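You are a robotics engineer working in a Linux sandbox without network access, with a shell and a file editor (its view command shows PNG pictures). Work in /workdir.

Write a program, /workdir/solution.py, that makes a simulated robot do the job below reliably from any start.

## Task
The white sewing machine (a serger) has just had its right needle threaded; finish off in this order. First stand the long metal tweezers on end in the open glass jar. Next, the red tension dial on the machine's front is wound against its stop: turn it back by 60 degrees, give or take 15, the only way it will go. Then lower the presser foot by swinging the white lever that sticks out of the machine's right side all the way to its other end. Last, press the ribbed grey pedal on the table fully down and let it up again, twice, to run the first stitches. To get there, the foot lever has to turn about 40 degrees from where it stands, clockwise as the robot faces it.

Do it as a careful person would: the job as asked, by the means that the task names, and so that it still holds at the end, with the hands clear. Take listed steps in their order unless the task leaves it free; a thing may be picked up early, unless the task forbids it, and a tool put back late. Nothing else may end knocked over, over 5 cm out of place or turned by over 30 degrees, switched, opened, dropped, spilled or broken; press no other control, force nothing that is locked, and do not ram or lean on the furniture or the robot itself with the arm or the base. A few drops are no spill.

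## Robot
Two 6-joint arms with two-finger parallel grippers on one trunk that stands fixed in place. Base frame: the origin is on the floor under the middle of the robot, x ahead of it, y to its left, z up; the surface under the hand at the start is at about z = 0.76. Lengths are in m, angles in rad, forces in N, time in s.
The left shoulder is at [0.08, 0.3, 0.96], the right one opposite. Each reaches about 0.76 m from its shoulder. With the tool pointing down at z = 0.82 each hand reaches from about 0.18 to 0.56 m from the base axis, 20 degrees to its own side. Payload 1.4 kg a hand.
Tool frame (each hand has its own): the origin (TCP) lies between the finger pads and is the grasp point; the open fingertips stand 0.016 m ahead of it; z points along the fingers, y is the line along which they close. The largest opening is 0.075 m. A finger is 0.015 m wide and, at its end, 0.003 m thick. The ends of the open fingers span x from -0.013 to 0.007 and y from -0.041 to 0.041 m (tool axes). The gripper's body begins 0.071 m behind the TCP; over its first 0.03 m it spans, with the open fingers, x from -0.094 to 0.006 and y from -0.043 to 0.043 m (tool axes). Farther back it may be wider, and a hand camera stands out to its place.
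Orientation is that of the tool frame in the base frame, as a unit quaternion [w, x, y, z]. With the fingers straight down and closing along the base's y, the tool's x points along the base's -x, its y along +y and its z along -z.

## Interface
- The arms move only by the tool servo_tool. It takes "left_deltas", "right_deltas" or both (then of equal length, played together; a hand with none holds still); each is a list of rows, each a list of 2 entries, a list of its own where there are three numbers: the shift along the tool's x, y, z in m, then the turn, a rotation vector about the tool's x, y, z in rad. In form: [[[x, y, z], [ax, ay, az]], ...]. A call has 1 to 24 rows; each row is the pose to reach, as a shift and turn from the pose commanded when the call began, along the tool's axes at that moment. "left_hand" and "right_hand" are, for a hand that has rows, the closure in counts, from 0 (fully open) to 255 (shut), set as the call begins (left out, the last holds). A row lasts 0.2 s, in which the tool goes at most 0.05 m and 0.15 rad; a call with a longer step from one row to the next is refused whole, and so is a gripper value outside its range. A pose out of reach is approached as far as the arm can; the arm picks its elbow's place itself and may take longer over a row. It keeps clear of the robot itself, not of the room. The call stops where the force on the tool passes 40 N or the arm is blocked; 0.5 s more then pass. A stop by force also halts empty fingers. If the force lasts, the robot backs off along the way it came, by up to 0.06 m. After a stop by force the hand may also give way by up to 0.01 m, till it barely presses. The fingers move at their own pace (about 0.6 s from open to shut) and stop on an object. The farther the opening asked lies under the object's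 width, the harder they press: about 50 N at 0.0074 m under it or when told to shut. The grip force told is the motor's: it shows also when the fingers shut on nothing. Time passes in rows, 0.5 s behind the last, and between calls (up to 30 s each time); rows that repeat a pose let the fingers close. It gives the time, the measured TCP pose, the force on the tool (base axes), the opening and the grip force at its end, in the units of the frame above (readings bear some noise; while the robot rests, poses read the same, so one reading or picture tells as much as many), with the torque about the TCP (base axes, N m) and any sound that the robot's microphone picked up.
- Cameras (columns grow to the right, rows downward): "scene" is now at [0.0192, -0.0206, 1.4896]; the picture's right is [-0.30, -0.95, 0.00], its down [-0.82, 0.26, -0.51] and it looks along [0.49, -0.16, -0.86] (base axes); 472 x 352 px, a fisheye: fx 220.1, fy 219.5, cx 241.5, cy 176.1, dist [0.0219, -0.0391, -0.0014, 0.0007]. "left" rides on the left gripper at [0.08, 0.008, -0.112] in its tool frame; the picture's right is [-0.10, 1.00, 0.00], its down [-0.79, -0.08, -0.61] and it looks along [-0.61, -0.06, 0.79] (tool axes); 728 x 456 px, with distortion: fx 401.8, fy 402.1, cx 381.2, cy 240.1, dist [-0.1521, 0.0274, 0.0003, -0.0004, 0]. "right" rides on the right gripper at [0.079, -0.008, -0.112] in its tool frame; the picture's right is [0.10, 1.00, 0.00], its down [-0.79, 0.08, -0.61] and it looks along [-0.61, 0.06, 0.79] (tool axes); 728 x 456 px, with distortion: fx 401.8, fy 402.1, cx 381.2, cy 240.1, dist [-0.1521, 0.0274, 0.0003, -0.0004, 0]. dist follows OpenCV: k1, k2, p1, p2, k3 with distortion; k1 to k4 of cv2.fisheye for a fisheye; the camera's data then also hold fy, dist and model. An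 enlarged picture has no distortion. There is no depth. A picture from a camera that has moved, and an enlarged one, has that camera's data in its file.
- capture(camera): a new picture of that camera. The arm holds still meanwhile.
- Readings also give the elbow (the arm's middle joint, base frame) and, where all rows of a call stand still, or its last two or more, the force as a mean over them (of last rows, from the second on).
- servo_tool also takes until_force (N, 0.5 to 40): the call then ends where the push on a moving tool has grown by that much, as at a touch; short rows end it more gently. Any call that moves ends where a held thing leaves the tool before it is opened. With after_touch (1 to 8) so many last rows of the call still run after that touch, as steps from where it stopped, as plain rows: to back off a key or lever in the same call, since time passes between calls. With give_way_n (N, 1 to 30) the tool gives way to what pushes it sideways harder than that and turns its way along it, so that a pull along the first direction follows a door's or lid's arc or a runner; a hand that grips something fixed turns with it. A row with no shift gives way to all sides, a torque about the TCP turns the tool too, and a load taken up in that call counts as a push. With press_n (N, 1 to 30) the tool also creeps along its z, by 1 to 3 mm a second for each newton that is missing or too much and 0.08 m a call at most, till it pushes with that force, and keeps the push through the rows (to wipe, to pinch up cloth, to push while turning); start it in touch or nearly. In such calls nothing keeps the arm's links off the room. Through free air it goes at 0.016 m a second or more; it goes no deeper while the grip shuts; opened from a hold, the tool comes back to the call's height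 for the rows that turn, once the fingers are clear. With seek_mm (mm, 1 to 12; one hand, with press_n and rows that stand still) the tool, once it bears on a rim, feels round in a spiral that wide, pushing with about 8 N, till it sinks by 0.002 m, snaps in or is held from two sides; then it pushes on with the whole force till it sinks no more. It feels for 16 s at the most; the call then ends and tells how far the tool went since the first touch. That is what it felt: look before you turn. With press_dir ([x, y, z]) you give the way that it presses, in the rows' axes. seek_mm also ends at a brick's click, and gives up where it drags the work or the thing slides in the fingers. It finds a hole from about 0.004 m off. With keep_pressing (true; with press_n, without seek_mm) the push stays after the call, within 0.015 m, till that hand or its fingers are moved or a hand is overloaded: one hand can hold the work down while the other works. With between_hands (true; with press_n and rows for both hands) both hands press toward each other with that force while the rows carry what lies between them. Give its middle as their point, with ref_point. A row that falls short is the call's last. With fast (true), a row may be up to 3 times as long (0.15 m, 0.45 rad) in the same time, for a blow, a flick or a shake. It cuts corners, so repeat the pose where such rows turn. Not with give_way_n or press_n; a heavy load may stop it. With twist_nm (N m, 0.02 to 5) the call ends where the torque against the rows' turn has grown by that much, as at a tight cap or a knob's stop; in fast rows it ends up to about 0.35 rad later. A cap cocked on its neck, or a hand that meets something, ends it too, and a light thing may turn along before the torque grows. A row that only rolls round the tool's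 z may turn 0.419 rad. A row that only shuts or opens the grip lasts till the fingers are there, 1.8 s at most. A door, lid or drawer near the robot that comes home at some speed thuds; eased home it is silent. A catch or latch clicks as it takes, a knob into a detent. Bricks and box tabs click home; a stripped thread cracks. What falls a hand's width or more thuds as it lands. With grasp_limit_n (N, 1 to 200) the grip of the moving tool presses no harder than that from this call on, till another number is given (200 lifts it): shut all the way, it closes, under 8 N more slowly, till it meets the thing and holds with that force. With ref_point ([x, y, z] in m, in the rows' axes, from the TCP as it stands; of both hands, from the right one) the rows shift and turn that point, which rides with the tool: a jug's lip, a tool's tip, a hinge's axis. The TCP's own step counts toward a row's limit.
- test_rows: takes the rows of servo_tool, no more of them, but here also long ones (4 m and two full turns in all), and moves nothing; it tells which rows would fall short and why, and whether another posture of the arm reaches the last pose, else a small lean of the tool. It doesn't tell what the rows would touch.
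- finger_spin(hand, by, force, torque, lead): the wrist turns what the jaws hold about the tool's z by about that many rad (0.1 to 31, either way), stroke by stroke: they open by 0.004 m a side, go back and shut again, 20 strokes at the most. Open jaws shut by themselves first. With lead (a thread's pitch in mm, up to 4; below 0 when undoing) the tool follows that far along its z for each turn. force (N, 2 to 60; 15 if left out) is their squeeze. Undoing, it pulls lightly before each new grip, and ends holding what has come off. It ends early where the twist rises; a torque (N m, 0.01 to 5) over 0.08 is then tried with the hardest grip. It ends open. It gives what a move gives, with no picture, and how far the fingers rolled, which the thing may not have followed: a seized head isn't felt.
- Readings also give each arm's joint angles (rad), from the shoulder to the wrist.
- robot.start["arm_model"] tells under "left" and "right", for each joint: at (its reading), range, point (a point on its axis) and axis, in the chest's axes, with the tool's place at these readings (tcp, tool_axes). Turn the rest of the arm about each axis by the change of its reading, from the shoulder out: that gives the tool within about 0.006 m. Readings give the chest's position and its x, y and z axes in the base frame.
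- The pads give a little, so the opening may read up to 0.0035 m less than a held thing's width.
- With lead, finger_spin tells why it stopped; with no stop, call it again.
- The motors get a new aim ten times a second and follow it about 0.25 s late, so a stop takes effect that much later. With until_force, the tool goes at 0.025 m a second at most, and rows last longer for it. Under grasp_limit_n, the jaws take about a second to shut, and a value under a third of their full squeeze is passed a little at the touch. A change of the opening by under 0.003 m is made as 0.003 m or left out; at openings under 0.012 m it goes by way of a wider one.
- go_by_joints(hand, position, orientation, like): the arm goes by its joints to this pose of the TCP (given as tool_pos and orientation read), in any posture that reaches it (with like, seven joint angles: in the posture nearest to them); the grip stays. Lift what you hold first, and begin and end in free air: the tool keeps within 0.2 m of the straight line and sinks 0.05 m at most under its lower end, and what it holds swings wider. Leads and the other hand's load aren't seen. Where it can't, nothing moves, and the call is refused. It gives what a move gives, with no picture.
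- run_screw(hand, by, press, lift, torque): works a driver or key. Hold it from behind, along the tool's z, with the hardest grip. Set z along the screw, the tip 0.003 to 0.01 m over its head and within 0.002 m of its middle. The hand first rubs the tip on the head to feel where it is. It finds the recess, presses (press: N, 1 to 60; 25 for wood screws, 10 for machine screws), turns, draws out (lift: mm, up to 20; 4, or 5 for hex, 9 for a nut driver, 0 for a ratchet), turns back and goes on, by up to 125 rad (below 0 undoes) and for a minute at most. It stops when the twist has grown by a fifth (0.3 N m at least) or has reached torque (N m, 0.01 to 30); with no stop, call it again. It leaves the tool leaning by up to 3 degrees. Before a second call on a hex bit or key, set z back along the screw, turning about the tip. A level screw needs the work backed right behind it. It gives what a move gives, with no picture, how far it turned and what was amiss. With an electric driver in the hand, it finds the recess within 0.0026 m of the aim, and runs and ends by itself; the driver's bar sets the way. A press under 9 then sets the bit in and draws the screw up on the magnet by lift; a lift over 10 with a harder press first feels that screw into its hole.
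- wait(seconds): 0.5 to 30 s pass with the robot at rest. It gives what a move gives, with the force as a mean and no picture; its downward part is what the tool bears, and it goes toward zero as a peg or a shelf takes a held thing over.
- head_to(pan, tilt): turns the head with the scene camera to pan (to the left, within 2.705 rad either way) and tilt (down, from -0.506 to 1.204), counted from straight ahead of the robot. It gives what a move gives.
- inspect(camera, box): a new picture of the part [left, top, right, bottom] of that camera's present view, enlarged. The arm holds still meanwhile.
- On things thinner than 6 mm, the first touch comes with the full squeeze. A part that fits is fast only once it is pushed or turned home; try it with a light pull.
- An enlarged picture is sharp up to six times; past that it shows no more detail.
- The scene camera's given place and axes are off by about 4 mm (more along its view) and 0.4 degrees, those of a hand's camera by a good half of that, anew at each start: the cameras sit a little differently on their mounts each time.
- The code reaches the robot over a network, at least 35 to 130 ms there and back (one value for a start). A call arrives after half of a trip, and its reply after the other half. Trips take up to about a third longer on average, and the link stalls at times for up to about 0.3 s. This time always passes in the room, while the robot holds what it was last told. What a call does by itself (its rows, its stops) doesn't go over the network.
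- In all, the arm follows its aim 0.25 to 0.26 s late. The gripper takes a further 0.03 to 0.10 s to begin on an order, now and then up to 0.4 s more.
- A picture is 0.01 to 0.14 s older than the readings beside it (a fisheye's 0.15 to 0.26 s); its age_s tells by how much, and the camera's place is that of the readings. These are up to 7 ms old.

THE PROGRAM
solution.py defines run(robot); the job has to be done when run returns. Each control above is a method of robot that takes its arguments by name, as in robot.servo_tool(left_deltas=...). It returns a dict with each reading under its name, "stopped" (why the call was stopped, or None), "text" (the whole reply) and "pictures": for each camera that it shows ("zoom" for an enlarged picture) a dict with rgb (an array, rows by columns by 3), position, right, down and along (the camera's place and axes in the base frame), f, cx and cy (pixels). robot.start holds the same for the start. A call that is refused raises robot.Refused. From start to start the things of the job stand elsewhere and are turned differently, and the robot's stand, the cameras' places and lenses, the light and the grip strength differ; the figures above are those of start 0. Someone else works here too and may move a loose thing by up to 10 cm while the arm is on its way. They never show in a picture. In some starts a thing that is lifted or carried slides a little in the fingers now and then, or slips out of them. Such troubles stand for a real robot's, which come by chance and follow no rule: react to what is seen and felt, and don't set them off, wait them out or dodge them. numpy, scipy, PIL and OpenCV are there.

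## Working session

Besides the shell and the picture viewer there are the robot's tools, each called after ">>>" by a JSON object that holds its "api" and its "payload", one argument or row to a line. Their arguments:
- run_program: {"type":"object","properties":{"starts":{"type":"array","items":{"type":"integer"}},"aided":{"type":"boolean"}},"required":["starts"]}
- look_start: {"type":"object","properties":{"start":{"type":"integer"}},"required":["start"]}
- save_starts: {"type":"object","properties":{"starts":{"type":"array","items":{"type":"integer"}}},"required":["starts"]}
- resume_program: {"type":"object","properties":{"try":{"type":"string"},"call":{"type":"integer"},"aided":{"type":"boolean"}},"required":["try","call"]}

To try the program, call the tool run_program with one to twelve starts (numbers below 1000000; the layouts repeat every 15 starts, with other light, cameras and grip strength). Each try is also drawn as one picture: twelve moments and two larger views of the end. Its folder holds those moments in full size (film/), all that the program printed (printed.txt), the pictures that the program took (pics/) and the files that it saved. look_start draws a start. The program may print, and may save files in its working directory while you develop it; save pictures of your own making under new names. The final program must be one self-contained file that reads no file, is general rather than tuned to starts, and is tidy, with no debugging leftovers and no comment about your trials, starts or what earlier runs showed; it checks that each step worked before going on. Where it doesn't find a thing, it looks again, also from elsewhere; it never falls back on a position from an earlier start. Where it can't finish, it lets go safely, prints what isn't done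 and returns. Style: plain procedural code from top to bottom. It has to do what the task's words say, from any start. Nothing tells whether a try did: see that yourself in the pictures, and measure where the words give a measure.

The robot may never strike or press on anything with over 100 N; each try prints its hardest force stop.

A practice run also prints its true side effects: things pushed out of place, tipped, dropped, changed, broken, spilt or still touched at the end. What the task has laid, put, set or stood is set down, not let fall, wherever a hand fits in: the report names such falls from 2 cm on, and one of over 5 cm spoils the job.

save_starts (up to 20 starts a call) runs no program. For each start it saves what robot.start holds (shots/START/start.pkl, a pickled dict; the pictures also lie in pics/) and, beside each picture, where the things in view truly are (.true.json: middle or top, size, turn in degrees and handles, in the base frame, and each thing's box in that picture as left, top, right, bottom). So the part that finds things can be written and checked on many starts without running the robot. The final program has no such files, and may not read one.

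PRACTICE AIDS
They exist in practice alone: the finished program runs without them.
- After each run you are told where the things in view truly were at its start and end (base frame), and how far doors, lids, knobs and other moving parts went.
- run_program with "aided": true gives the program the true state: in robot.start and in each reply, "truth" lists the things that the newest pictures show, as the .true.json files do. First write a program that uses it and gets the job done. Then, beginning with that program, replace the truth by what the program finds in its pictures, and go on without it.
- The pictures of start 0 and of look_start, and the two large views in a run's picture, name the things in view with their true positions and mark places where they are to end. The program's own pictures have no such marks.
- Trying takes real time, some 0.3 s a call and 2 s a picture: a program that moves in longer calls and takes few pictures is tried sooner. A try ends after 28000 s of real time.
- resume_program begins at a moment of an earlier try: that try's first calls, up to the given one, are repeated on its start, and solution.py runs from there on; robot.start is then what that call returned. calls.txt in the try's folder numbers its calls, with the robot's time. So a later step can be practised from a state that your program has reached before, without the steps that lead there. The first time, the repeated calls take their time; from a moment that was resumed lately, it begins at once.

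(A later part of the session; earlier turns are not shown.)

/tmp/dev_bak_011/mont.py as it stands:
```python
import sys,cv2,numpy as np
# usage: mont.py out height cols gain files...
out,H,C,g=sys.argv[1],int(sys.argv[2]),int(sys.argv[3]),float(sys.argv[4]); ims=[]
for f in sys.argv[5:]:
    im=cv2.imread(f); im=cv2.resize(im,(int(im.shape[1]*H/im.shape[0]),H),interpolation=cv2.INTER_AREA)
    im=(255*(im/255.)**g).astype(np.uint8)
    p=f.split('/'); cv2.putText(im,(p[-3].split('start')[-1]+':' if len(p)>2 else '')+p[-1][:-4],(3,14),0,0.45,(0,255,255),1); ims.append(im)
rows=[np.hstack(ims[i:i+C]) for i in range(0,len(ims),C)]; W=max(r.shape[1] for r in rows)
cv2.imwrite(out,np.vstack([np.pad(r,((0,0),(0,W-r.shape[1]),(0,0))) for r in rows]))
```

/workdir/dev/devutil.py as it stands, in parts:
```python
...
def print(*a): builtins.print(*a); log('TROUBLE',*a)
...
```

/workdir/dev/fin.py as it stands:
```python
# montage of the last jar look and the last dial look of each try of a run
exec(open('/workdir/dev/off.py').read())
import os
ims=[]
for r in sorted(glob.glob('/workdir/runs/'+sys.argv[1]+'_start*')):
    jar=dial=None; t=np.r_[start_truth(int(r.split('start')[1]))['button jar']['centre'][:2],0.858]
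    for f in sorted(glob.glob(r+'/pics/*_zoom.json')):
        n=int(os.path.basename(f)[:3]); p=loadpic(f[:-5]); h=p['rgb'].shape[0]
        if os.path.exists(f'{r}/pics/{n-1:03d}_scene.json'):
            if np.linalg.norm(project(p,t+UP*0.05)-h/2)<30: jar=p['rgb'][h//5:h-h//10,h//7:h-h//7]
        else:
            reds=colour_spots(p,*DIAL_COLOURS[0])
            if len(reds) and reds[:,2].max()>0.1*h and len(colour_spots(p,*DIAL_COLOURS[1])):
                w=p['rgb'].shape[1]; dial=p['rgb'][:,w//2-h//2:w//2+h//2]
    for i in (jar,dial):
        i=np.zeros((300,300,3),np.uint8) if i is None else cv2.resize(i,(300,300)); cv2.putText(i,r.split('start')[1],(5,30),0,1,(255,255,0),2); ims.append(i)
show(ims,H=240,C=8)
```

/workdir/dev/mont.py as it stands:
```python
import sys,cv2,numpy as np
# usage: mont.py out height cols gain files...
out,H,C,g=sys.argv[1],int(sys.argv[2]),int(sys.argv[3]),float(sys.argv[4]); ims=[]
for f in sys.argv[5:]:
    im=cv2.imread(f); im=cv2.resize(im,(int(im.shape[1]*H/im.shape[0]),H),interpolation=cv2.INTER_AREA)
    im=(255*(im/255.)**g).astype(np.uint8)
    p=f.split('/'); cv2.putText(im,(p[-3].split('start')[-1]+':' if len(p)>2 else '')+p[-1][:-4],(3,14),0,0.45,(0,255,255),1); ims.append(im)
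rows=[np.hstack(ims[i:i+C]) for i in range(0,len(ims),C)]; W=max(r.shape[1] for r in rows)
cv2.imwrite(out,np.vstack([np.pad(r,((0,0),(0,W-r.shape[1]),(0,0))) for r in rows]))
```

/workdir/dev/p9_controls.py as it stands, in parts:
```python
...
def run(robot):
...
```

View /tmp/m1.png

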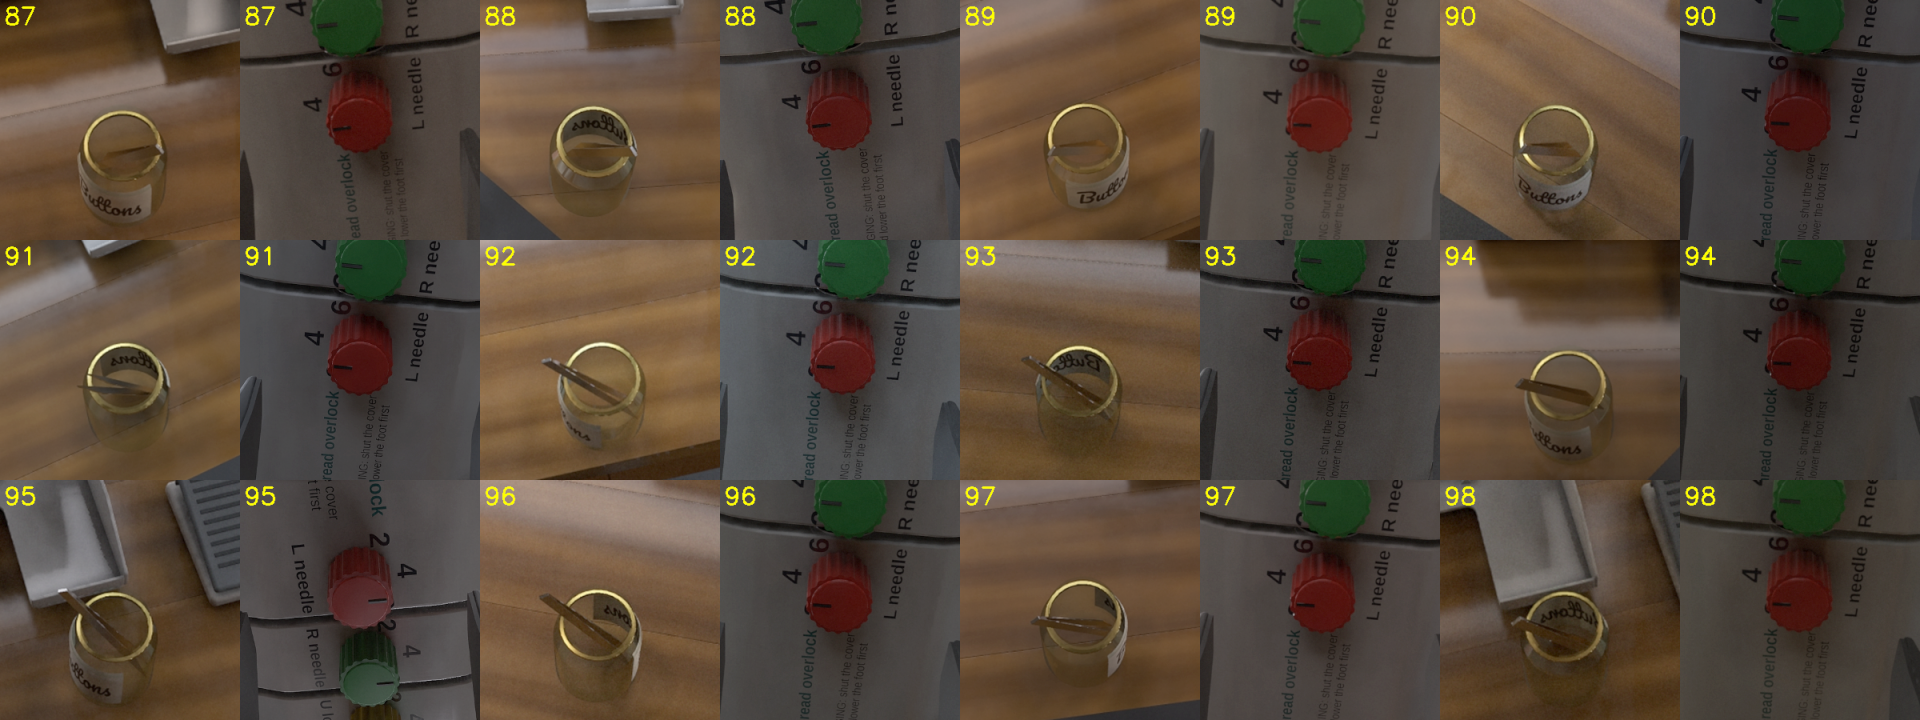

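>>> {"api": "run_program", "payload": {
  "starts": [99,100,101,7310,52813,140404,333333,471236,600010,718292,865431,999997]
}}

```text
start 99: the program ran to its end; ended at 328 s after 273 calls; force stops 0; side effects: none; picture: runs/036_start99/film.png
truly, at the start (base frame, m): tweezers middle [0.302, -0.257, 0.764], turned -126.0 degrees; button jar middle [0.353, -0.055, 0.809], turned -30.0 degrees; foot lever middle [0.662, -0.158, 0.951], turned to 36.0 degrees (shut -8.0, open 36.0); pedal middle [0.442, -0.25, 0.797], turned to -0.0 degrees (shut 0.0, open 12.0); foot control middle [0.442, -0.25, 0.769], turned -90.0 degrees; woven swatch middle [0.44, 0.369, 0.761], its own corners [[0.374, 0.409, 0.761], [0.38, 0.324, 0.761], [0.505, 0.33, 0.761], [0.499, 0.414, 0.761]], 100% lying open; serger plug middle [0.435, -0.435, 0.801], turned -90.0 degrees; tweezer leg middle [0.302, -0.247, 0.764], turned to -0.0 degrees (shut 0.0, open 5.0); woven swatch middle [0.445, 0.484, 0.761], its own corners [[0.386, 0.533, 0.761], [0.379, 0.449, 0.761], [0.503, 0.435, 0.761], [0.51, 0.519, 0.761]], 100% lying open; pin dish middle [0.595, 0.322, 0.771], turned -90.0 degrees; serger cord middle [0.644, -0.31, 0.792]; front cover middle [0.517, -0.08, 0.786], turned to 90.0 degrees (shut 0.0, open 90.0); lint brush middle [0.571, 0.469, 0.765], turned -85.0 degrees; needle pack middle [0.635, 0.4, 0.763], turned -96.0 degrees; foot control cord middle [0.667, -0.238, 0.788]; thread cone middle [0.662, -0.429, 0.84], turned -20.0 degrees
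truly, at the end (base frame, m): button jar middle [0.353, -0.055, 0.809], turned -30.0 degrees; foot lever middle [0.662, -0.171, 0.928], turned to -8.0 degrees (shut -8.0, open 36.0); pedal middle [0.442, -0.25, 0.797], turned to -0.0 degrees (shut 0.0, open 12.0)
truly, parts that move: foot lever turns from -8 (shut) to 36 (open) degrees: 36 at the start, -8 to 36 on the way, -8 at the end; pedal turns from 0 (shut) to 12 (open) degrees: -0 at the start, -0 to 12 on the way, -0 at the end; tweezer leg turns from 0 (shut) to 5 (open) degrees: -0 at the start, -0 to 4.6 on the way, -0 at the end; front cover turns from 0 (shut) to 90 (open) degrees: 90 at the start, 90 to 90 on the way, 90 at the end; looper air button slides from 0 (shut) to 2 (open) mm: -0 at the start, -0 to -0 on the way, -0 at the end; threading lever turns from 0 (shut) to 80 (open) degrees: -0 at the start, -0 to -0 on the way, -0 at the end; looper fine-tuning knob turns from -90 (shut) to 50 (open) degrees: -0 at the start, -0 to -0 on the way, -0 at the end; red tension dial turns from -60 (shut) to 60 (open) degrees: -60 at the start, -60 to -0.8 on the way, -0.8 at the end

start 100: the program ran to its end; ended at 355 s after 294 calls; force stops 0; side effects: none; picture: runs/036_start100/film.png
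truly, at the start (base frame, m): tweezers middle [0.255, -0.492, 0.764], turned -123.0 degrees; button jar middle [0.416, -0.25, 0.809], turned -31.0 degrees; foot lever middle [0.498, -0.721, 0.951], turned to 36.0 degrees (shut -8.0, open 36.0); pedal middle [0.277, -0.631, 0.797], turned to -0.0 degrees (shut 0.0, open 12.0); foot control middle [0.278, -0.631, 0.769], turned -135.0 degrees; serger plug middle [0.141, -0.757, 0.801], turned -135.0 degrees; tweezer leg middle [0.254, -0.483, 0.764], turned to -0.0 degrees (shut 0.0, open 5.0); front cover middle [0.45, -0.564, 0.786], turned to 90.0 degrees (shut 0.0, open 90.0); serger cord middle [0.378, -0.816, 0.792]; thread cone middle [0.306, -0.912, 0.84], turned -65.0 degrees; cherry board top [0.311, -0.86, 0.782], turned -135.0 degrees; thread cone middle [0.398, -0.946, 0.84], turned -135.0 degrees; serger middle [0.596, -0.67, 1.005], turned -135.0 degrees
truly, at the end (base frame, m): button jar middle [0.416, -0.25, 0.809], turned -31.0 degrees; foot lever middle [0.489, -0.73, 0.928], turned to -8.0 degrees (shut -8.0, open 36.0); pedal middle [0.277, -0.631, 0.797], turned to -0.0 degrees (shut 0.0, open 12.0)
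truly, parts that move: foot lever turns from -8 (shut) to 36 (open) degrees: 36 at the start, -8 to 36 on the way, -8 at the end; pedal turns from 0 (shut) to 12 (open) degrees: -0 at the start, -0 to 12 on the way, -0 at the end; tweezer leg turns from 0 (shut) to 5 (open) degrees: -0 at the start, -0 to 4.6 on the way, -0 at the end; front cover turns from 0 (shut) to 90 (open) degrees: 90 at the start, 90 to 90 on the way, 90 at the end; red tension dial turns from -60 (shut) to 60 (open) degrees: -60 at the start, -60 to -2 on the way, -2 at the end; green tension dial turns from -60 (shut) to 60 (open) degrees: -0 at the start, -0 to -0 on the way, 0 at the end; yellow tension dial turns from -60 (shut) to 60 (open) degrees: -0 at the start, -0 to -0 on the way, 0 at the end; blue tension dial turns from -60 (shut) to 60 (open) degrees: -0 at the start, -0 to -0 on the way, 0 at the end

start 101: the program ran to its end; ended at 346 s after 290 calls; force stops 0; side effects: none; picture: runs/036_start101/film.png
truly, at the start (base frame, m): tweezers middle [0.419, -0.196, 0.764], turned 29.0 degrees; button jar middle [0.425, -0.034, 0.809], turned -81.0 degrees; foot lever middle [0.762, -0.258, 0.951], turned to 36.0 degrees (shut -8.0, open 36.0); pedal middle [0.542, -0.35, 0.797], turned to -0.0 degrees (shut 0.0, open 12.0); tweezer leg middle [0.415, -0.205, 0.764], turned to -0.0 degrees (shut 0.0, open 5.0); foot control middle [0.542, -0.35, 0.769], turned -90.0 degrees; woven swatch middle [0.54, 0.269, 0.761], its own corners [[0.474, 0.309, 0.761], [0.48, 0.224, 0.761], [0.605, 0.23, 0.761], [0.599, 0.314, 0.761]], 100% lying open; woven swatch middle [0.545, 0.384, 0.761], its own corners [[0.486, 0.433, 0.761], [0.479, 0.349, 0.761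], [0.603, 0.335, 0.761], [0.61, 0.419, 0.761]], 100% lying open; front cover middle [0.617, -0.18, 0.786], turned to 90.0 degrees (shut 0.0, open 90.0); jersey swatch middle [0.54, 0.494, 0.76], its own corners [[0.475, 0.535, 0.76], [0.479, 0.45, 0.76], [0.604, 0.454, 0.76], [0.6, 0.538, 0.76]], 100% lying open; serger plug middle [0.535, -0.535, 0.801], turned -90.0 degrees; lint brush middle [0.671, 0.369, 0.765], turned -85.0 degrees; pin dish middle [0.695, 0.222, 0.771], turned -90.0 degrees; fabric offcut middle [0.545, 0.572, 0.761], its own corners [[0.497, 0.582, 0.761], [0.501, 0.558, 0.761], [0.593, 0.563, 0.761], [0.588, 0.588, 0.761]], 100% lying open; looper air button middle [0.714, -0.185, 0.86], slid to -0.0 (shut 0.0, open 0.002); threading lever middle [0.696, -0.15, 0.823], turned to -0.0 degrees (shut 0.0, open 80.0)
truly, at the end (base frame, m): button jar middle [0.425, -0.034, 0.809], turned -81.0 degrees; foot lever middle [0.762, -0.271, 0.928], turned to -8.0 degrees (shut -8.0, open 36.0); pedal middle [0.542, -0.35, 0.797], turned to -0.0 degrees (shut 0.0, open 12.0)
truly, parts that move: foot lever turns from -8 (shut) to 36 (open) degrees: 36 at the start, -8 to 36 on the way, -8 at the end; pedal turns from 0 (shut) to 12 (open) degrees: -0 at the start, -0 to 12 on the way, -0 at the end; tweezer leg turns from 0 (shut) to 5 (open) degrees: -0 at the start, -0 to 4.6 on the way, -0 at the end; front cover turns from 0 (shut) to 90 (open) degrees: 90 at the start, 90 to 90 on the way, 90 at the end; looper air button slides from 0 (shut) to 2 (open) mm: -0 at the start, -0 to -0 on the way, -0 at the end; threading lever turns from 0 (shut) to 80 (open) degrees: -0 at the start, -0 to -0 on the way, -0 at the end; looper fine-tuning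 knob turns from -90 (shut) to 50 (open) degrees: -0 at the start, -0 to -0 on the way, 0 at the end; feed dog slides from -3 (shut) to 3 (open) mm: 0 at the start, 0 to 0 on the way, 0 at the end

start 7310: the program ran to its end; ended at 415 s after 350 calls; force stops 0; side effects: none; picture: runs/036_start7310/film.png
truly, at the start (base frame, m): tweezers middle [0.224, -0.035, 0.764], turned 115.0 degrees; button jar middle [0.315, 0.172, 0.809], turned -115.0 degrees; foot lever middle [0.58, 0.357, 0.951], turned to 36.0 degrees (shut -8.0, open 36.0); pedal middle [0.489, 0.136, 0.797], turned to -0.0 degrees (shut 0.0, open 12.0); front cover middle [0.422, 0.309, 0.786], turned to 90.0 degrees (shut 0.0, open 90.0); feed dog middle [0.392, 0.484, 0.869], slid to 0.0 (shut -0.003, open 0.003); needle bar middle [0.395, 0.483, 0.927], slid to 0.0 (shut 0.0, open 0.025); presser foot middle [0.406, 0.497, 0.892], slid to 0.005 (shut -0.001, open 0.005); tweezer leg middle [0.233, -0.039, 0.764], turned to -0.0 degrees (shut 0.0, open 5.0); serger middle [0.529, 0.455, 1.005], turned -45.0 degrees; white thread tail middle [0.415, 0.543, 0.872]; foot control middle [0.49, 0.136, 0.769], turned -45.0 degrees; foot control cord middle [0.64, 0.304, 0.788]; serger cord middle [0.675, 0.236, 0.792]; woven swatch middle [0.05, 0.572, 0.761], its own corners [[-0.025, 0.554, 0.761], [0.039, 0.498, 0.761], [0.124, 0.59, 0.761], [0.06, 0.645, 0.761]], 100% lying open; serger plug middle [0.615, 0.0, 0.801], turned -45.0 degrees
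truly, at the end (base frame, m): button jar middle [0.315, 0.172, 0.809], turned -115.0 degrees; foot lever middle [0.589, 0.348, 0.928], turned to -8.0 degrees (shut -8.0, open 36.0); pedal middle [0.489, 0.136, 0.797], turned to -0.0 degrees (shut 0.0, open 12.0)
truly, parts that move: foot lever turns from -8 (shut) to 36 (open) degrees: 36 at the start, -8 to 36 on the way, -8 at the end; pedal turns from 0 (shut) to 12 (open) degrees: -0 at the start, -0 to 12 on the way, -0 at the end; front cover turns from 0 (shut) to 90 (open) degrees: 90 at the start, 90 to 90 on the way, 90 at the end; feed dog slides from -3 (shut) to 3 (open) mm: 0 at the start, 0 to 0 on the way, 0 at the end; needle bar slides from 0 (shut) to 25 (open) mm: 0 at the start, 0 to 0 on the way, 0 at the end; presser foot slides from -1 (shut) to 5 (open) mm: 5 at the start, 4.9 to 5 on the way, 4.9 at the end; tweezer leg turns from 0 (shut) to 5 (open) degrees: -0 at the start, -0 to 4.6 on the way, -0 at the end; red tension dial turns from -60 (shut) to 60 (open) degrees: -60 at the start, -60 to 0.3 on the way, 0.1 at the end
Trouble at the step 'stand the tweezers in the jar': the tweezers aren't where they were.

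start 52813: the program ran to its end; ended at 317 s after 266 calls; force stops 0; side effects: none; picture: runs/036_start52813/film.png
truly, at the start (base frame, m): tweezers middle [0.42, 0.02, 0.764], turned 45.0 degrees; button jar middle [0.245, 0.196, 0.809], turned 107.0 degrees; pedal middle [0.525, 0.171, 0.797], turned to -0.0 degrees (shut 0.0, open 12.0); front cover middle [0.458, 0.344, 0.786], turned to 90.0 degrees (shut 0.0, open 90.0); threading lever middle [0.492, 0.421, 0.823], turned to -0.0 degrees (shut 0.0, open 80.0); looper fine-tuning knob middle [0.519, 0.469, 0.878], turned to -0.0 degrees (shut -90.0, open 50.0); foot control middle [0.525, 0.171, 0.769], turned -45.0 degrees; serger middle [0.564, 0.49, 1.005], turned -45.0 degrees; foot control cord middle [0.676, 0.339, 0.788]; tweezer leg middle [0.419, 0.01, 0.764], turned to -0.0 degrees (shut 0.0, open 5.0); serger cord middle [0.71, 0.272, 0.792]; serger plug middle [0.651, 0.035, 0.801], turned -45.0 degrees; cherry board top [0.754, 0.205, 0.782], turned -45.0 degrees; thread cone middle [0.806, 0.2, 0.84], turned 25.0 degrees; thread cone middle [0.795, 0.463, 0.849], turned 75.0 degrees; pin dish middle [0.228, 0.684, 0.771], turned -45.0 degrees
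truly, at the end (base frame, m): button jar middle [0.245, 0.196, 0.809], turned 107.0 degrees; foot lever middle [0.624, 0.383, 0.928], turned to -8.0 degrees (shut -8.0, open 36.0); pedal middle [0.525, 0.171, 0.797], turned to -0.0 degrees (shut 0.0, open 12.0)
truly, parts that move: pedal turns from 0 (shut) to 12 (open) degrees: -0 at the start, -0 to 12 on the way, -0 at the end; front cover turns from 0 (shut) to 90 (open) degrees: 90 at the start, 90 to 90 on the way, 90 at the end; threading lever turns from 0 (shut) to 80 (open) degrees: -0 at the start, -0 to -0 on the way, -0 at the end; looper fine-tuning knob turns from -90 (shut) to 50 (open) degrees: -0 at the start, -0 to -0 on the way, 0 at the end; tweezer leg turns from 0 (shut) to 5 (open) degrees: -0 at the start, -0 to 4.4 on the way, -0 at the end; foot lever turns from -8 (shut) to 36 (open) degrees: 36 at the start, -8 to 36 on the way, -8 at the end; red tension dial turns from -60 (shut) to 60 (open) degrees: -60 at the start, -60 to -0.4 on the way, -0.4 at the end; green tension dial turns from -60 (shut) to 60 (open) degrees: -0 at the start, -0 to -0 on the way, 0 at the end

start 140404: the program ran to its end; ended at 440 s after 322 calls; force stops 0; side effects: none; picture: runs/036_start140404/film.png
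truly, at the start (base frame, m): button jar middle [0.267, -0.251, 0.809], turned -171.0 degrees; foot lever middle [0.357, -0.651, 0.951], turned to 36.0 degrees (shut -8.0, open 36.0); pedal middle [0.136, -0.56, 0.797], turned to -0.0 degrees (shut 0.0, open 12.0); feed dog middle [0.484, -0.463, 0.869], slid to 0.0 (shut -0.003, open 0.003); needle bar middle [0.483, -0.466, 0.927], slid to 0.0 (shut 0.0, open 0.025); presser foot middle [0.497, -0.477, 0.892], slid to 0.005 (shut -0.001, open 0.005); front cover middle [0.309, -0.493, 0.786], turned to 90.0 degrees (shut 0.0, open 90.0); white thread tail middle [0.543, -0.486, 0.872]; serger middle [0.455, -0.599, 1.005], turned -135.0 degrees; woven swatch middle [0.572, -0.121, 0.761], its own corners [[0.554, -0.046, 0.761], [0.498, -0.11, 0.761], [0.59, -0.194, 0.761], [0.645, -0.13, 0.761]], 100% lying open; pin dish middle [0.648, -0.264, 0.771], turned -135.0 degrees; needle pack middle [0.732, -0.237, 0.763], turned -141.0 degrees; woven swatch middle [0.656, -0.043, 0.761], its own corners [[0.65, 0.034, 0.761], [0.585, -0.021, 0.761], [0.663, -0.119, 0.761], [0.728, -0.064, 0.761]], 100% lying open; laminated threading chart middle [0.726, -0.502, 0.896], turned -135.0 degrees; foot control middle [0.136, -0.56, 0.769], turned -135.0 degrees; workbook middle [0.704, -0.537, 0.897], turned -135.0 degrees
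truly, at the end (base frame, m): button jar middle [0.267, -0.251, 0.809], turned -171.0 degrees; foot lever middle [0.348, -0.66, 0.928], turned to -8.0 degrees (shut -8.0, open 36.0); pedal middle [0.136, -0.56, 0.797], turned to -0.0 degrees (shut 0.0, open 12.0)
truly, parts that move: foot lever turns from -8 (shut) to 36 (open) degrees: 36 at the start, -8 to 36 on the way, -8 at the end; pedal turns from 0 (shut) to 12 (open) degrees: -0 at the start, -0 to 12 on the way, -0 at the end; feed dog slides from -3 (shut) to 3 (open) mm: 0 at the start, 0 to 0 on the way, 0 at the end; needle bar slides from 0 (shut) to 25 (open) mm: 0 at the start, 0 to 0 on the way, 0 at the end; presser foot slides from -1 (shut) to 5 (open) mm: 5 at the start, 4.9 to 5 on the way, 4.9 at the end; front cover turns from 0 (shut) to 90 (open) degrees: 90 at the start, 90 to 90 on the way, 90 at the end; red tension dial turns from -60 (shut) to 60 (open) degrees: -60 at the start, -60 to -1.2 on the way, -1.2 at the end; green tension dial turns from -60 (shut) to 60 (open) degrees: -0 at the start, -0 to -0 on the way, 0 at the end

start 333333: the program ran to its end; ended at 327 s after 284 calls; force stops 0; side effects: none; picture: runs/036_start333333/film.png
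truly, at the start (base frame, m): button jar middle [0.283, 0.026, 0.809], turned 112.0 degrees; foot lever middle [0.712, -0.158, 0.951], turned to 36.0 degrees (shut -8.0, open 36.0); pedal middle [0.492, -0.25, 0.797], turned to -0.0 degrees (shut 0.0, open 12.0); foot control middle [0.492, -0.25, 0.769], turned -90.0 degrees; woven swatch middle [0.49, 0.369, 0.761], its own corners [[0.424, 0.409, 0.761], [0.43, 0.324, 0.761], [0.555, 0.33, 0.761], [0.549, 0.414, 0.761]], 100% lying open; serger plug middle [0.485, -0.435, 0.801], turned -90.0 degrees; woven swatch middle [0.495, 0.484, 0.761], its own corners [[0.436, 0.533, 0.761], [0.429, 0.449, 0.761], [0.553, 0.435, 0.761], [0.56, 0.519, 0.761]], 100% lying open; pin dish middle [0.645, 0.322, 0.771], turned -90.0 degrees; front cover middle [0.567, -0.08, 0.786], turned to 90.0 degrees (shut 0.0, open 90.0); lint brush middle [0.621, 0.469, 0.765], turned -85.0 degrees; serger cord middle [0.694, -0.31, 0.792]; needle pack middle [0.685, 0.4, 0.763], turned -96.0 degrees; jersey swatch middle [0.49, 0.594, 0.76], its own corners [[0.425, 0.635, 0.76], [0.429, 0.55, 0.76], [0.554, 0.554, 0.76], [0.55, 0.638, 0.76]], 100% lying open; foot control cord middle [0.717, -0.238, 0.788]; looper air button middle [0.664, -0.085, 0.86], slid to -0.0 (shut 0.0, open 0.002); thread cone middle [0.712, -0.429, 0.84], turned -20.0 degrees
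truly, at the end (base frame, m): button jar middle [0.283, 0.026, 0.809], turned 112.0 degrees; foot lever middle [0.712, -0.171, 0.928], turned to -8.0 degrees (shut -8.0, open 36.0); pedal middle [0.492, -0.25, 0.797], turned to -0.0 degrees (shut 0.0, open 12.0)
truly, parts that move: foot lever turns from -8 (shut) to 36 (open) degrees: 36 at the start, -8 to 36 on the way, -8 at the end; pedal turns from 0 (shut) to 12 (open) degrees: -0 at the start, -0 to 12 on the way, -0 at the end; front cover turns from 0 (shut) to 90 (open) degrees: 90 at the start, 90 to 90 on the way, 90 at the end; looper air button slides from 0 (shut) to 2 (open) mm: -0 at the start, -0 to -0 on the way, -0 at the end; threading lever turns from 0 (shut) to 80 (open) degrees: -0 at the start, -0 to -0 on the way, -0 at the end; looper fine-tuning knob turns from -90 (shut) to 50 (open) degrees: -0 at the start, -0 to -0 on the way, -0 at the end; red tension dial turns from -60 (shut) to 60 (open) degrees: -60 at the start, -60 to -2 on the way, -2 at the end; green tension dial turns from -60 (shut) to 60 (open) degrees: -0 at the start, -0 to -0 on the way, -0 at the end

start 471236: the program ran to its end; ended at 363 s after 302 calls; force stops 0; side effects: none; picture: runs/036_start471236/film.png
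truly, at the start (base frame, m): tweezers middle [0.419, -0.196, 0.764], turned 29.0 degrees; button jar middle [0.425, -0.034, 0.809], turned -81.0 degrees; foot lever middle [0.762, -0.258, 0.951], turned to 36.0 degrees (shut -8.0, open 36.0); pedal middle [0.542, -0.35, 0.797], turned to -0.0 degrees (shut 0.0, open 12.0); tweezer leg middle [0.415, -0.205, 0.764], turned to -0.0 degrees (shut 0.0, open 5.0); foot control middle [0.542, -0.35, 0.769], turned -90.0 degrees; woven swatch middle [0.54, 0.269, 0.761], its own corners [[0.474, 0.309, 0.761], [0.48, 0.224, 0.761], [0.605, 0.23, 0.761], [0.599, 0.314, 0.761]], 100% lying open; woven swatch middle [0.545, 0.384, 0.761], its own corners [[0.486, 0.433, 0.761], [0.479, 0.349, 0.761], [0.603, 0.335, 0.761], [0.61, 0.419, 0.761]], 100% lying open; front cover middle [0.617, -0.18, 0.786], turned to 90.0 degrees (shut 0.0, open 90.0); jersey swatch middle [0.54, 0.494, 0.76], its own corners [[0.475, 0.535, 0.76], [0.479, 0.45, 0.76], [0.604, 0.454, 0.76], [0.6, 0.538, 0.76]], 100% lying open; serger plug middle [0.535, -0.535, 0.801], turned -90.0 degrees; pin dish middle [0.695, 0.222, 0.771], turned -90.0 degrees; fabric offcut middle [0.545, 0.572, 0.761], its own corners [[0.497, 0.582, 0.761], [0.501, 0.558, 0.761], [0.593, 0.563, 0.761], [0.588, 0.588, 0.761]], 100% lying open; looper air button middle [0.714, -0.185, 0.86], slid to -0.0 (shut 0.0, open 0.002); threading lever middle [0.696, -0.15, 0.823], turned to -0.0 degrees (shut 0.0, open 80.0); needle pack middle [0.735, 0.3, 0.763], turned -96.0 degrees
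truly, at the end (base frame, m): button jar middle [0.425, -0.034, 0.809], turned -81.0 degrees; foot lever middle [0.762, -0.271, 0.928], turned to -8.0 degrees (shut -8.0, open 36.0); pedal middle [0.542, -0.35, 0.797], turned to -0.0 degrees (shut 0.0, open 12.0)
truly, parts that move: foot lever turns from -8 (shut) to 36 (open) degrees: 36 at the start, -8 to 36 on the way, -8 at the end; pedal turns from 0 (shut) to 12 (open) degrees: -0 at the start, -0 to 12 on the way, -0 at the end; tweezer leg turns from 0 (shut) to 5 (open) degrees: -0 at the start, -0 to 4.6 on the way, -0 at the end; front cover turns from 0 (shut) to 90 (open) degrees: 90 at the start, 90 to 90 on the way, 90 at the end; looper air button slides from 0 (shut) to 2 (open) mm: -0 at the start, -0 to -0 on the way, -0 at the end; threading lever turns from 0 (shut) to 80 (open) degrees: -0 at the start, -0 to -0 on the way, -0 at the end; looper fine-tuning knob turns from -90 (shut) to 50 (open) degrees: -0 at the start, -0 to -0 on the way, 0 at the end; feed dog slides from -3 (shut) to 3 (open) mm: 0 at the start, 0 to 0 on the way, 0 at the end

start 600010: the program ran to its end; ended at 344 s after 293 calls; force stops 0; side effects: none; picture: runs/036_start600010/film.png
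truly, at the start (base frame, m): tweezers middle [0.255, -0.492, 0.764], turned -123.0 degrees; button jar middle [0.416, -0.25, 0.809], turned -31.0 degrees; foot lever middle [0.498, -0.721, 0.951], turned to 36.0 degrees (shut -8.0, open 36.0); pedal middle [0.277, -0.631, 0.797], turned to -0.0 degrees (shut 0.0, open 12.0); foot control middle [0.278, -0.631, 0.769], turned -135.0 degrees; serger plug middle [0.141, -0.757, 0.801], turned -135.0 degrees; tweezer leg middle [0.254, -0.483, 0.764], turned to -0.0 degrees (shut 0.0, open 5.0); front cover middle [0.45, -0.564, 0.786], turned to 90.0 degrees (shut 0.0, open 90.0); serger cord middle [0.378, -0.816, 0.792]; thread cone middle [0.306, -0.912, 0.84], turned -65.0 degrees; cherry board top [0.311, -0.86, 0.782], turned -135.0 degrees; thread cone middle [0.398, -0.946, 0.84], turned -135.0 degrees; serger middle [0.596, -0.67, 1.005], turned -135.0 degrees
truly, at the end (base frame, m): button jar middle [0.416, -0.25, 0.809], turned -31.0 degrees; foot lever middle [0.489, -0.73, 0.928], turned to -8.0 degrees (shut -8.0, open 36.0); pedal middle [0.277, -0.631, 0.797], turned to -0.0 degrees (shut 0.0, open 12.0)
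truly, parts that move: foot lever turns from -8 (shut) to 36 (open) degrees: 36 at the start, -8 to 36 on the way, -8 at the end; pedal turns from 0 (shut) to 12 (open) degrees: -0 at the start, -0 to 12 on the way, -0 at the end; tweezer leg turns from 0 (shut) to 5 (open) degrees: -0 at the start, -0 to 4.6 on the way, -0 at the end; front cover turns from 0 (shut) to 90 (open) degrees: 90 at the start, 90 to 90 on the way, 90 at the end; red tension dial turns from -60 (shut) to 60 (open) degrees: -60 at the start, -60 to -0.9 on the way, -0.9 at the end; green tension dial turns from -60 (shut) to 60 (open) degrees: -0 at the start, -0 to -0 on the way, 0 at the end; yellow tension dial turns from -60 (shut) to 60 (open) degrees: -0 at the start, -0 to -0 on the way, 0 at the end; blue tension dial turns from -60 (shut) to 60 (open) degrees: -0 at the start, -0 to -0 on the way, 0 at the end

start 718292: the program ran to its end; ended at 331 s after 292 calls; force stops 0; side effects: none; picture: runs/036_start718292/film.png
truly, at the start (base frame, m): button jar middle [0.256, -0.054, 0.809], turned -169.0 degrees; foot lever middle [0.762, -0.258, 0.951], turned to 36.0 degrees (shut -8.0, open 36.0); pedal middle [0.542, -0.35, 0.797], turned to -0.0 degrees (shut 0.0, open 12.0); woven swatch middle [0.54, 0.269, 0.761], its own corners [[0.474, 0.309, 0.761], [0.48, 0.224, 0.761], [0.605, 0.23, 0.761], [0.599, 0.314, 0.761]], 100% lying open; foot control middle [0.542, -0.35, 0.769], turned -90.0 degrees; woven swatch middle [0.545, 0.384, 0.761], its own corners [[0.486, 0.433, 0.761], [0.479, 0.349, 0.761], [0.603, 0.335, 0.761], [0.61, 0.419, 0.761]], 100% lying open; front cover middle [0.617, -0.18, 0.786], turned to 90.0 degrees (shut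 0.0, open 90.0); jersey swatch middle [0.54, 0.494, 0.76], its own corners [[0.475, 0.535, 0.76], [0.479, 0.45, 0.76], [0.604, 0.454, 0.76], [0.6, 0.538, 0.76]], 100% lying open; serger plug middle [0.535, -0.535, 0.801], turned -90.0 degrees; lint brush middle [0.671, 0.369, 0.765], turned -85.0 degrees; pin dish middle [0.695, 0.222, 0.771], turned -90.0 degrees; fabric offcut middle [0.545, 0.572, 0.761], its own corners [[0.497, 0.582, 0.761], [0.501, 0.558, 0.761], [0.593, 0.563, 0.761], [0.588, 0.588, 0.761]], 100% lying open; threading lever middle [0.696, -0.15, 0.823], turned to -0.0 degrees (shut 0.0, open 80.0); needle pack middle [0.735, 0.3, 0.763], turned -96.0 degrees; needle pack middle [0.739, 0.355, 0.763], turned -89.0 degrees; fabric offcut middle [0.544, 0.611, 0.761], its own corners [[0.5, 0.633, 0.761], [0.498, 0.609, 0.761], [0.588, 0.591, 0.761], [0.59, 0.615, 0.761]], 100% lying open
truly, at the end (base frame, m): button jar middle [0.256, -0.054, 0.809], turned -169.0 degrees; foot lever middle [0.762, -0.271, 0.928], turned to -8.0 degrees (shut -8.0, open 36.0); pedal middle [0.542, -0.35, 0.797], turned to -0.0 degrees (shut 0.0, open 12.0)
truly, parts that move: foot lever turns from -8 (shut) to 36 (open) degrees: 36 at the start, -8 to 36 on the way, -8 at the end; pedal turns from 0 (shut) to 12 (open) degrees: -0 at the start, -0 to 12 on the way, -0 at the end; front cover turns from 0 (shut) to 90 (open) degrees: 90 at the start, 90 to 90 on the way, 90 at the end; threading lever turns from 0 (shut) to 80 (open) degrees: -0 at the start, -0 to -0 on the way, -0 at the end; feed dog slides from -3 (shut) to 3 (open) mm: 0 at the start, 0 to 0 on the way, 0 at the end; presser foot slides from -1 (shut) to 5 (open) mm: 5 at the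 start, 4.9 to 5 on the way, 4.9 at the end; red tension dial turns from -60 (shut) to 60 (open) degrees: -60 at the start, -60 to -2.8 on the way, -2.8 at the end; tweezer leg turns from 0 (shut) to 5 (open) degrees: -0 at the start, -0 to 4.6 on the way, -0 at the end

start 865431: the program ran to its end; ended at 343 s after 285 calls; force stops 0; side effects: none; picture: runs/036_start865431/film.png
truly, at the start (base frame, m): tweezers middle [0.348, -0.201, 0.764], turned 37.0 degrees; button jar middle [0.311, 0.059, 0.809], turned 40.0 degrees; foot lever middle [0.762, -0.258, 0.951], turned to 36.0 degrees (shut -8.0, open 36.0); pedal middle [0.542, -0.35, 0.797], turned to -0.0 degrees (shut 0.0, open 12.0); tweezer leg middle [0.345, -0.21, 0.764], turned to -0.0 degrees (shut 0.0, open 5.0); foot control middle [0.542, -0.35, 0.769], turned -90.0 degrees; woven swatch middle [0.54, 0.269, 0.761], its own corners [[0.474, 0.309, 0.761], [0.48, 0.224, 0.761], [0.605, 0.23, 0.761], [0.599, 0.314, 0.761]], 100% lying open; woven swatch middle [0.545, 0.384, 0.761], its own corners [[0.486, 0.433, 0.761], [0.479, 0.349, 0.761], [0.603, 0.335, 0.761], [0.61, 0.419, 0.761]], 100% lying open; jersey swatch middle [0.54, 0.494, 0.76], its own corners [[0.475, 0.535, 0.76], [0.479, 0.45, 0.76], [0.604, 0.454, 0.76], [0.6, 0.538, 0.76]], 100% lying open; front cover middle [0.617, -0.18, 0.786], turned to 90.0 degrees (shut 0.0, open 90.0); serger plug middle [0.535, -0.535, 0.801], turned -90.0 degrees; lint brush middle [0.671, 0.369, 0.765], turned -85.0 degrees; pin dish middle [0.695, 0.222, 0.771], turned -90.0 degrees; fabric offcut middle [0.545, 0.572, 0.761], its own corners [[0.497, 0.582, 0.761], [0.501, 0.558, 0.761], [0.593, 0.563, 0.761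], [0.588, 0.588, 0.761]], 100% lying open; threading lever middle [0.696, -0.15, 0.823], turned to -0.0 degrees (shut 0.0, open 80.0); needle pack middle [0.735, 0.3, 0.763], turned -96.0 degrees
truly, at the end (base frame, m): tweezers middle [0.311, 0.066, 0.83], turned 106.0 degrees; button jar middle [0.311, 0.059, 0.809], turned 40.0 degrees; foot lever middle [0.762, -0.271, 0.928], turned to -8.0 degrees (shut -8.0, open 36.0); pedal middle [0.542, -0.35, 0.797], turned to -0.0 degrees (shut 0.0, open 12.0)
truly, parts that move: foot lever turns from -8 (shut) to 36 (open) degrees: 36 at the start, -8 to 36 on the way, -8 at the end; pedal turns from 0 (shut) to 12 (open) degrees: -0 at the start, -0 to 12 on the way, -0 at the end; tweezer leg turns from 0 (shut) to 5 (open) degrees: -0 at the start, -0 to 4.6 on the way, -0 at the end; front cover turns from 0 (shut) to 90 (open) degrees: 90 at the start, 90 to 90 on the way, 90 at the end; threading lever turns from 0 (shut) to 80 (open) degrees: -0 at the start, -0 to -0 on the way, -0 at the end; looper fine-tuning knob turns from -90 (shut) to 50 (open) degrees: -0 at the start, -0 to -0 on the way, 0 at the end; feed dog slides from -3 (shut) to 3 (open) mm: 0 at the start, 0 to 0 on the way, 0 at the end; presser foot slides from -1 (shut) to 5 (open) mm: 5 at the start, 4.8 to 5 on the way, 4.8 at the end

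start 999997: the program ran to its end; ended at 330 s after 270 calls; force stops 0; side effects: none; picture: runs/036_start999997/film.png
truly, at the start (base frame, m): tweezers middle [0.269, -0.26, 0.764], turned 133.0 degrees; button jar middle [0.245, -0.032, 0.809], turned 2.0 degrees; foot lever middle [0.662, -0.208, 0.951], turned to 36.0 degrees (shut -8.0, open 36.0); pedal middle [0.442, -0.3, 0.797], turned to -0.0 degrees (shut 0.0, open 12.0); foot control middle [0.442, -0.3, 0.769], turned -90.0 degrees; woven swatch middle [0.44, 0.319, 0.761], its own corners [[0.374, 0.359, 0.761], [0.38, 0.274, 0.761], [0.505, 0.28, 0.761], [0.499, 0.364, 0.761]], 100% lying open; tweezer leg middle [0.278, -0.262, 0.764], turned to -0.0 degrees (shut 0.0, open 5.0); woven swatch middle [0.445, 0.434, 0.761], its own corners [[0.386, 0.483, 0.761], [0.379, 0.399, 0.761], [0.503, 0.385, 0.761], [0.51, 0.469, 0.761]], 100% lying open; serger plug middle [0.435, -0.485, 0.801], turned -90.0 degrees; front cover middle [0.517, -0.13, 0.786], turned to 90.0 degrees (shut 0.0, open 90.0); pin dish middle [0.595, 0.272, 0.771], turned -90.0 degrees; lint brush middle [0.571, 0.419, 0.765], turned -85.0 degrees; needle pack middle [0.635, 0.35, 0.763], turned -96.0 degrees; serger cord middle [0.644, -0.36, 0.792]; jersey swatch middle [0.44, 0.544, 0.76], its own corners [[0.375, 0.585, 0.76], [0.379, 0.5, 0.76], [0.504, 0.504, 0.76], [0.5, 0.588, 0.76]], 100% lying open; threading lever middle [0.596, -0.1, 0.823], turned to -0.0 degrees (shut 0.0, open 80.0)
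truly, at the end (base frame, m): button jar middle [0.245, -0.032, 0.809], turned 2.0 degrees; foot lever middle [0.662, -0.221, 0.928], turned to -8.0 degrees (shut -8.0, open 36.0); pedal middle [0.442, -0.3, 0.797], turned to -0.0 degrees (shut 0.0, open 12.0)
truly, parts that move: foot lever turns from -8 (shut) to 36 (open) degrees: 36 at the start, -8 to 36 on the way, -8 at the end; pedal turns from 0 (shut) to 12 (open) degrees: -0 at the start, -0 to 12 on the way, -0 at the end; tweezer leg turns from 0 (shut) to 5 (open) degrees: -0 at the start, -0 to 1.2 on the way, -0 at the end; front cover turns from 0 (shut) to 90 (open) degrees: 90 at the start, 90 to 90 on the way, 90 at the end; threading lever turns from 0 (shut) to 80 (open) degrees: -0 at the start, -0 to -0 on the way, -0 at the end; looper fine-tuning knob turns from -90 (shut) to 50 (open) degrees: -0 at the start, -0 to -0 on the way, 0 at the end; feed dog slides from -3 (shut) to 3 (open) mm: 0 at the start, 0 to 0 on the way, 0 at the end; red tension dial turns from -60 (shut) to 60 (open) degrees: -60 at the start, -60 to -1.4 on the way, -1.4 at the end
```

```bash
cd /workdir; python3 dev/fin.py 036; cp /tmp/m1.png /tmp/m2.png; cd runs/036_start7310/pics; ls *.png | sed -n 42,75p | tr '\n' ' '
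```

```text
090_right.png 091_zoom.png 095_right.png 096_zoom.png 101_right.png 102_zoom.png 107_right.png 108_zoom.png 114_scene.png 115_zoom.png 119_right.png 125_scene.png 126_zoom.png 129_scene.png 130_zoom.png 133_scene.png 134_zoom.png 137_scene.png 138_zoom.png 142_scene.png 143_zoom.png 148_right.png 149_zoom.png 152_right.png 153_zoom.png 159_scene.png 160_zoom.png 164_right.png 182_scene.png 183_zoom.png 187_scene.png 188_zoom.png 195_scene.png 196_zoom.png 
```

View /tmp/m2.png

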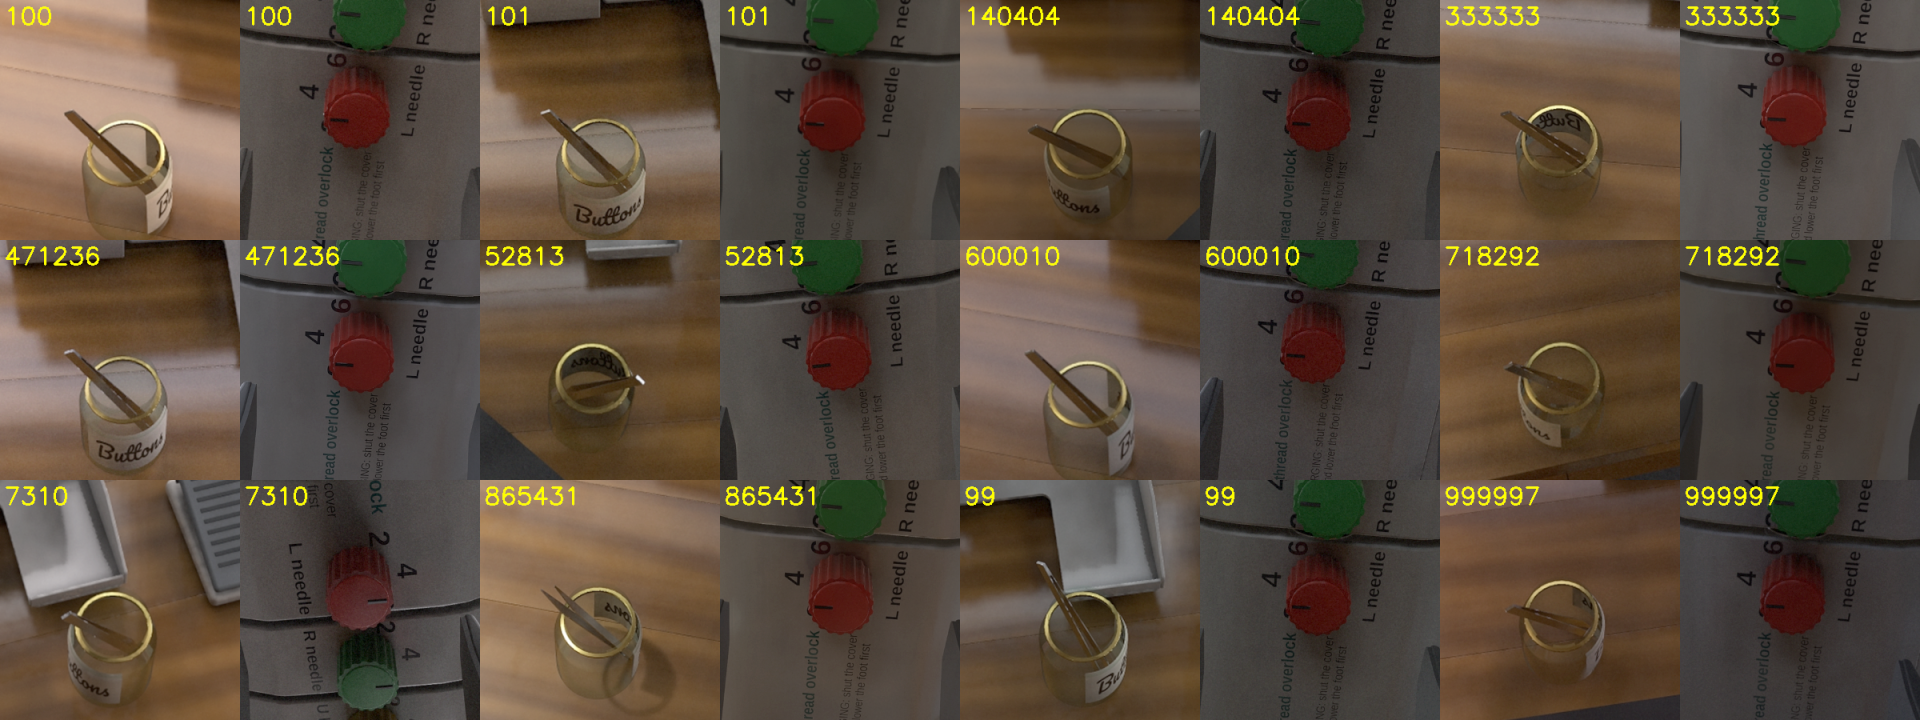

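```bash
cd /workdir; ls runs/036_start999997/pics/*.png | xargs -n1 basename | sed -n 40,70p | tr '\n' ' '; python3 - <<'E'
import glob,os,subprocess
r='runs/036_start999997/pics/'
fs=sorted(glob.glob(r+'*.png'))
names=[os.path.basename(f) for f in fs]
low=[i for i,n in enumerate(names) if ('right' in n or 'left' in n) and not n.startswith('000') and 'zoom' not in names[min(i+1,len(names)-1)]]
print([names[i] for i in low])
after=[f for f in fs[low[-1]+1:] if 'zoom' in f][:3]
L=['runs/036_start7310/pics/'+n+'.png' for n in ('108_zoom','119_right','164_right')]+[fs[low[-1]]]+after[1:]
subprocess.run(['python3','dev/mont.py','/tmp/m1.png','380','3','0.7']+L)
E
```

```text
087_right.png 088_zoom.png 092_right.png 093_zoom.png 097_right.png 098_zoom.png 103_right.png 104_zoom.png 109_right.png 110_zoom.png 116_scene.png 117_zoom.png 120_right.png 123_right.png 140_scene.png 141_zoom.png 146_scene.png 147_zoom.png 153_scene.png 154_zoom.png 169_scene.png 170_zoom.png 173_scene.png 174_zoom.png 177_scene.png 178_zoom.png 184_right.png 185_zoom.png 199_right.png 200_zoom.png 216_right.png ['120_right.png', '123_right.png']
```

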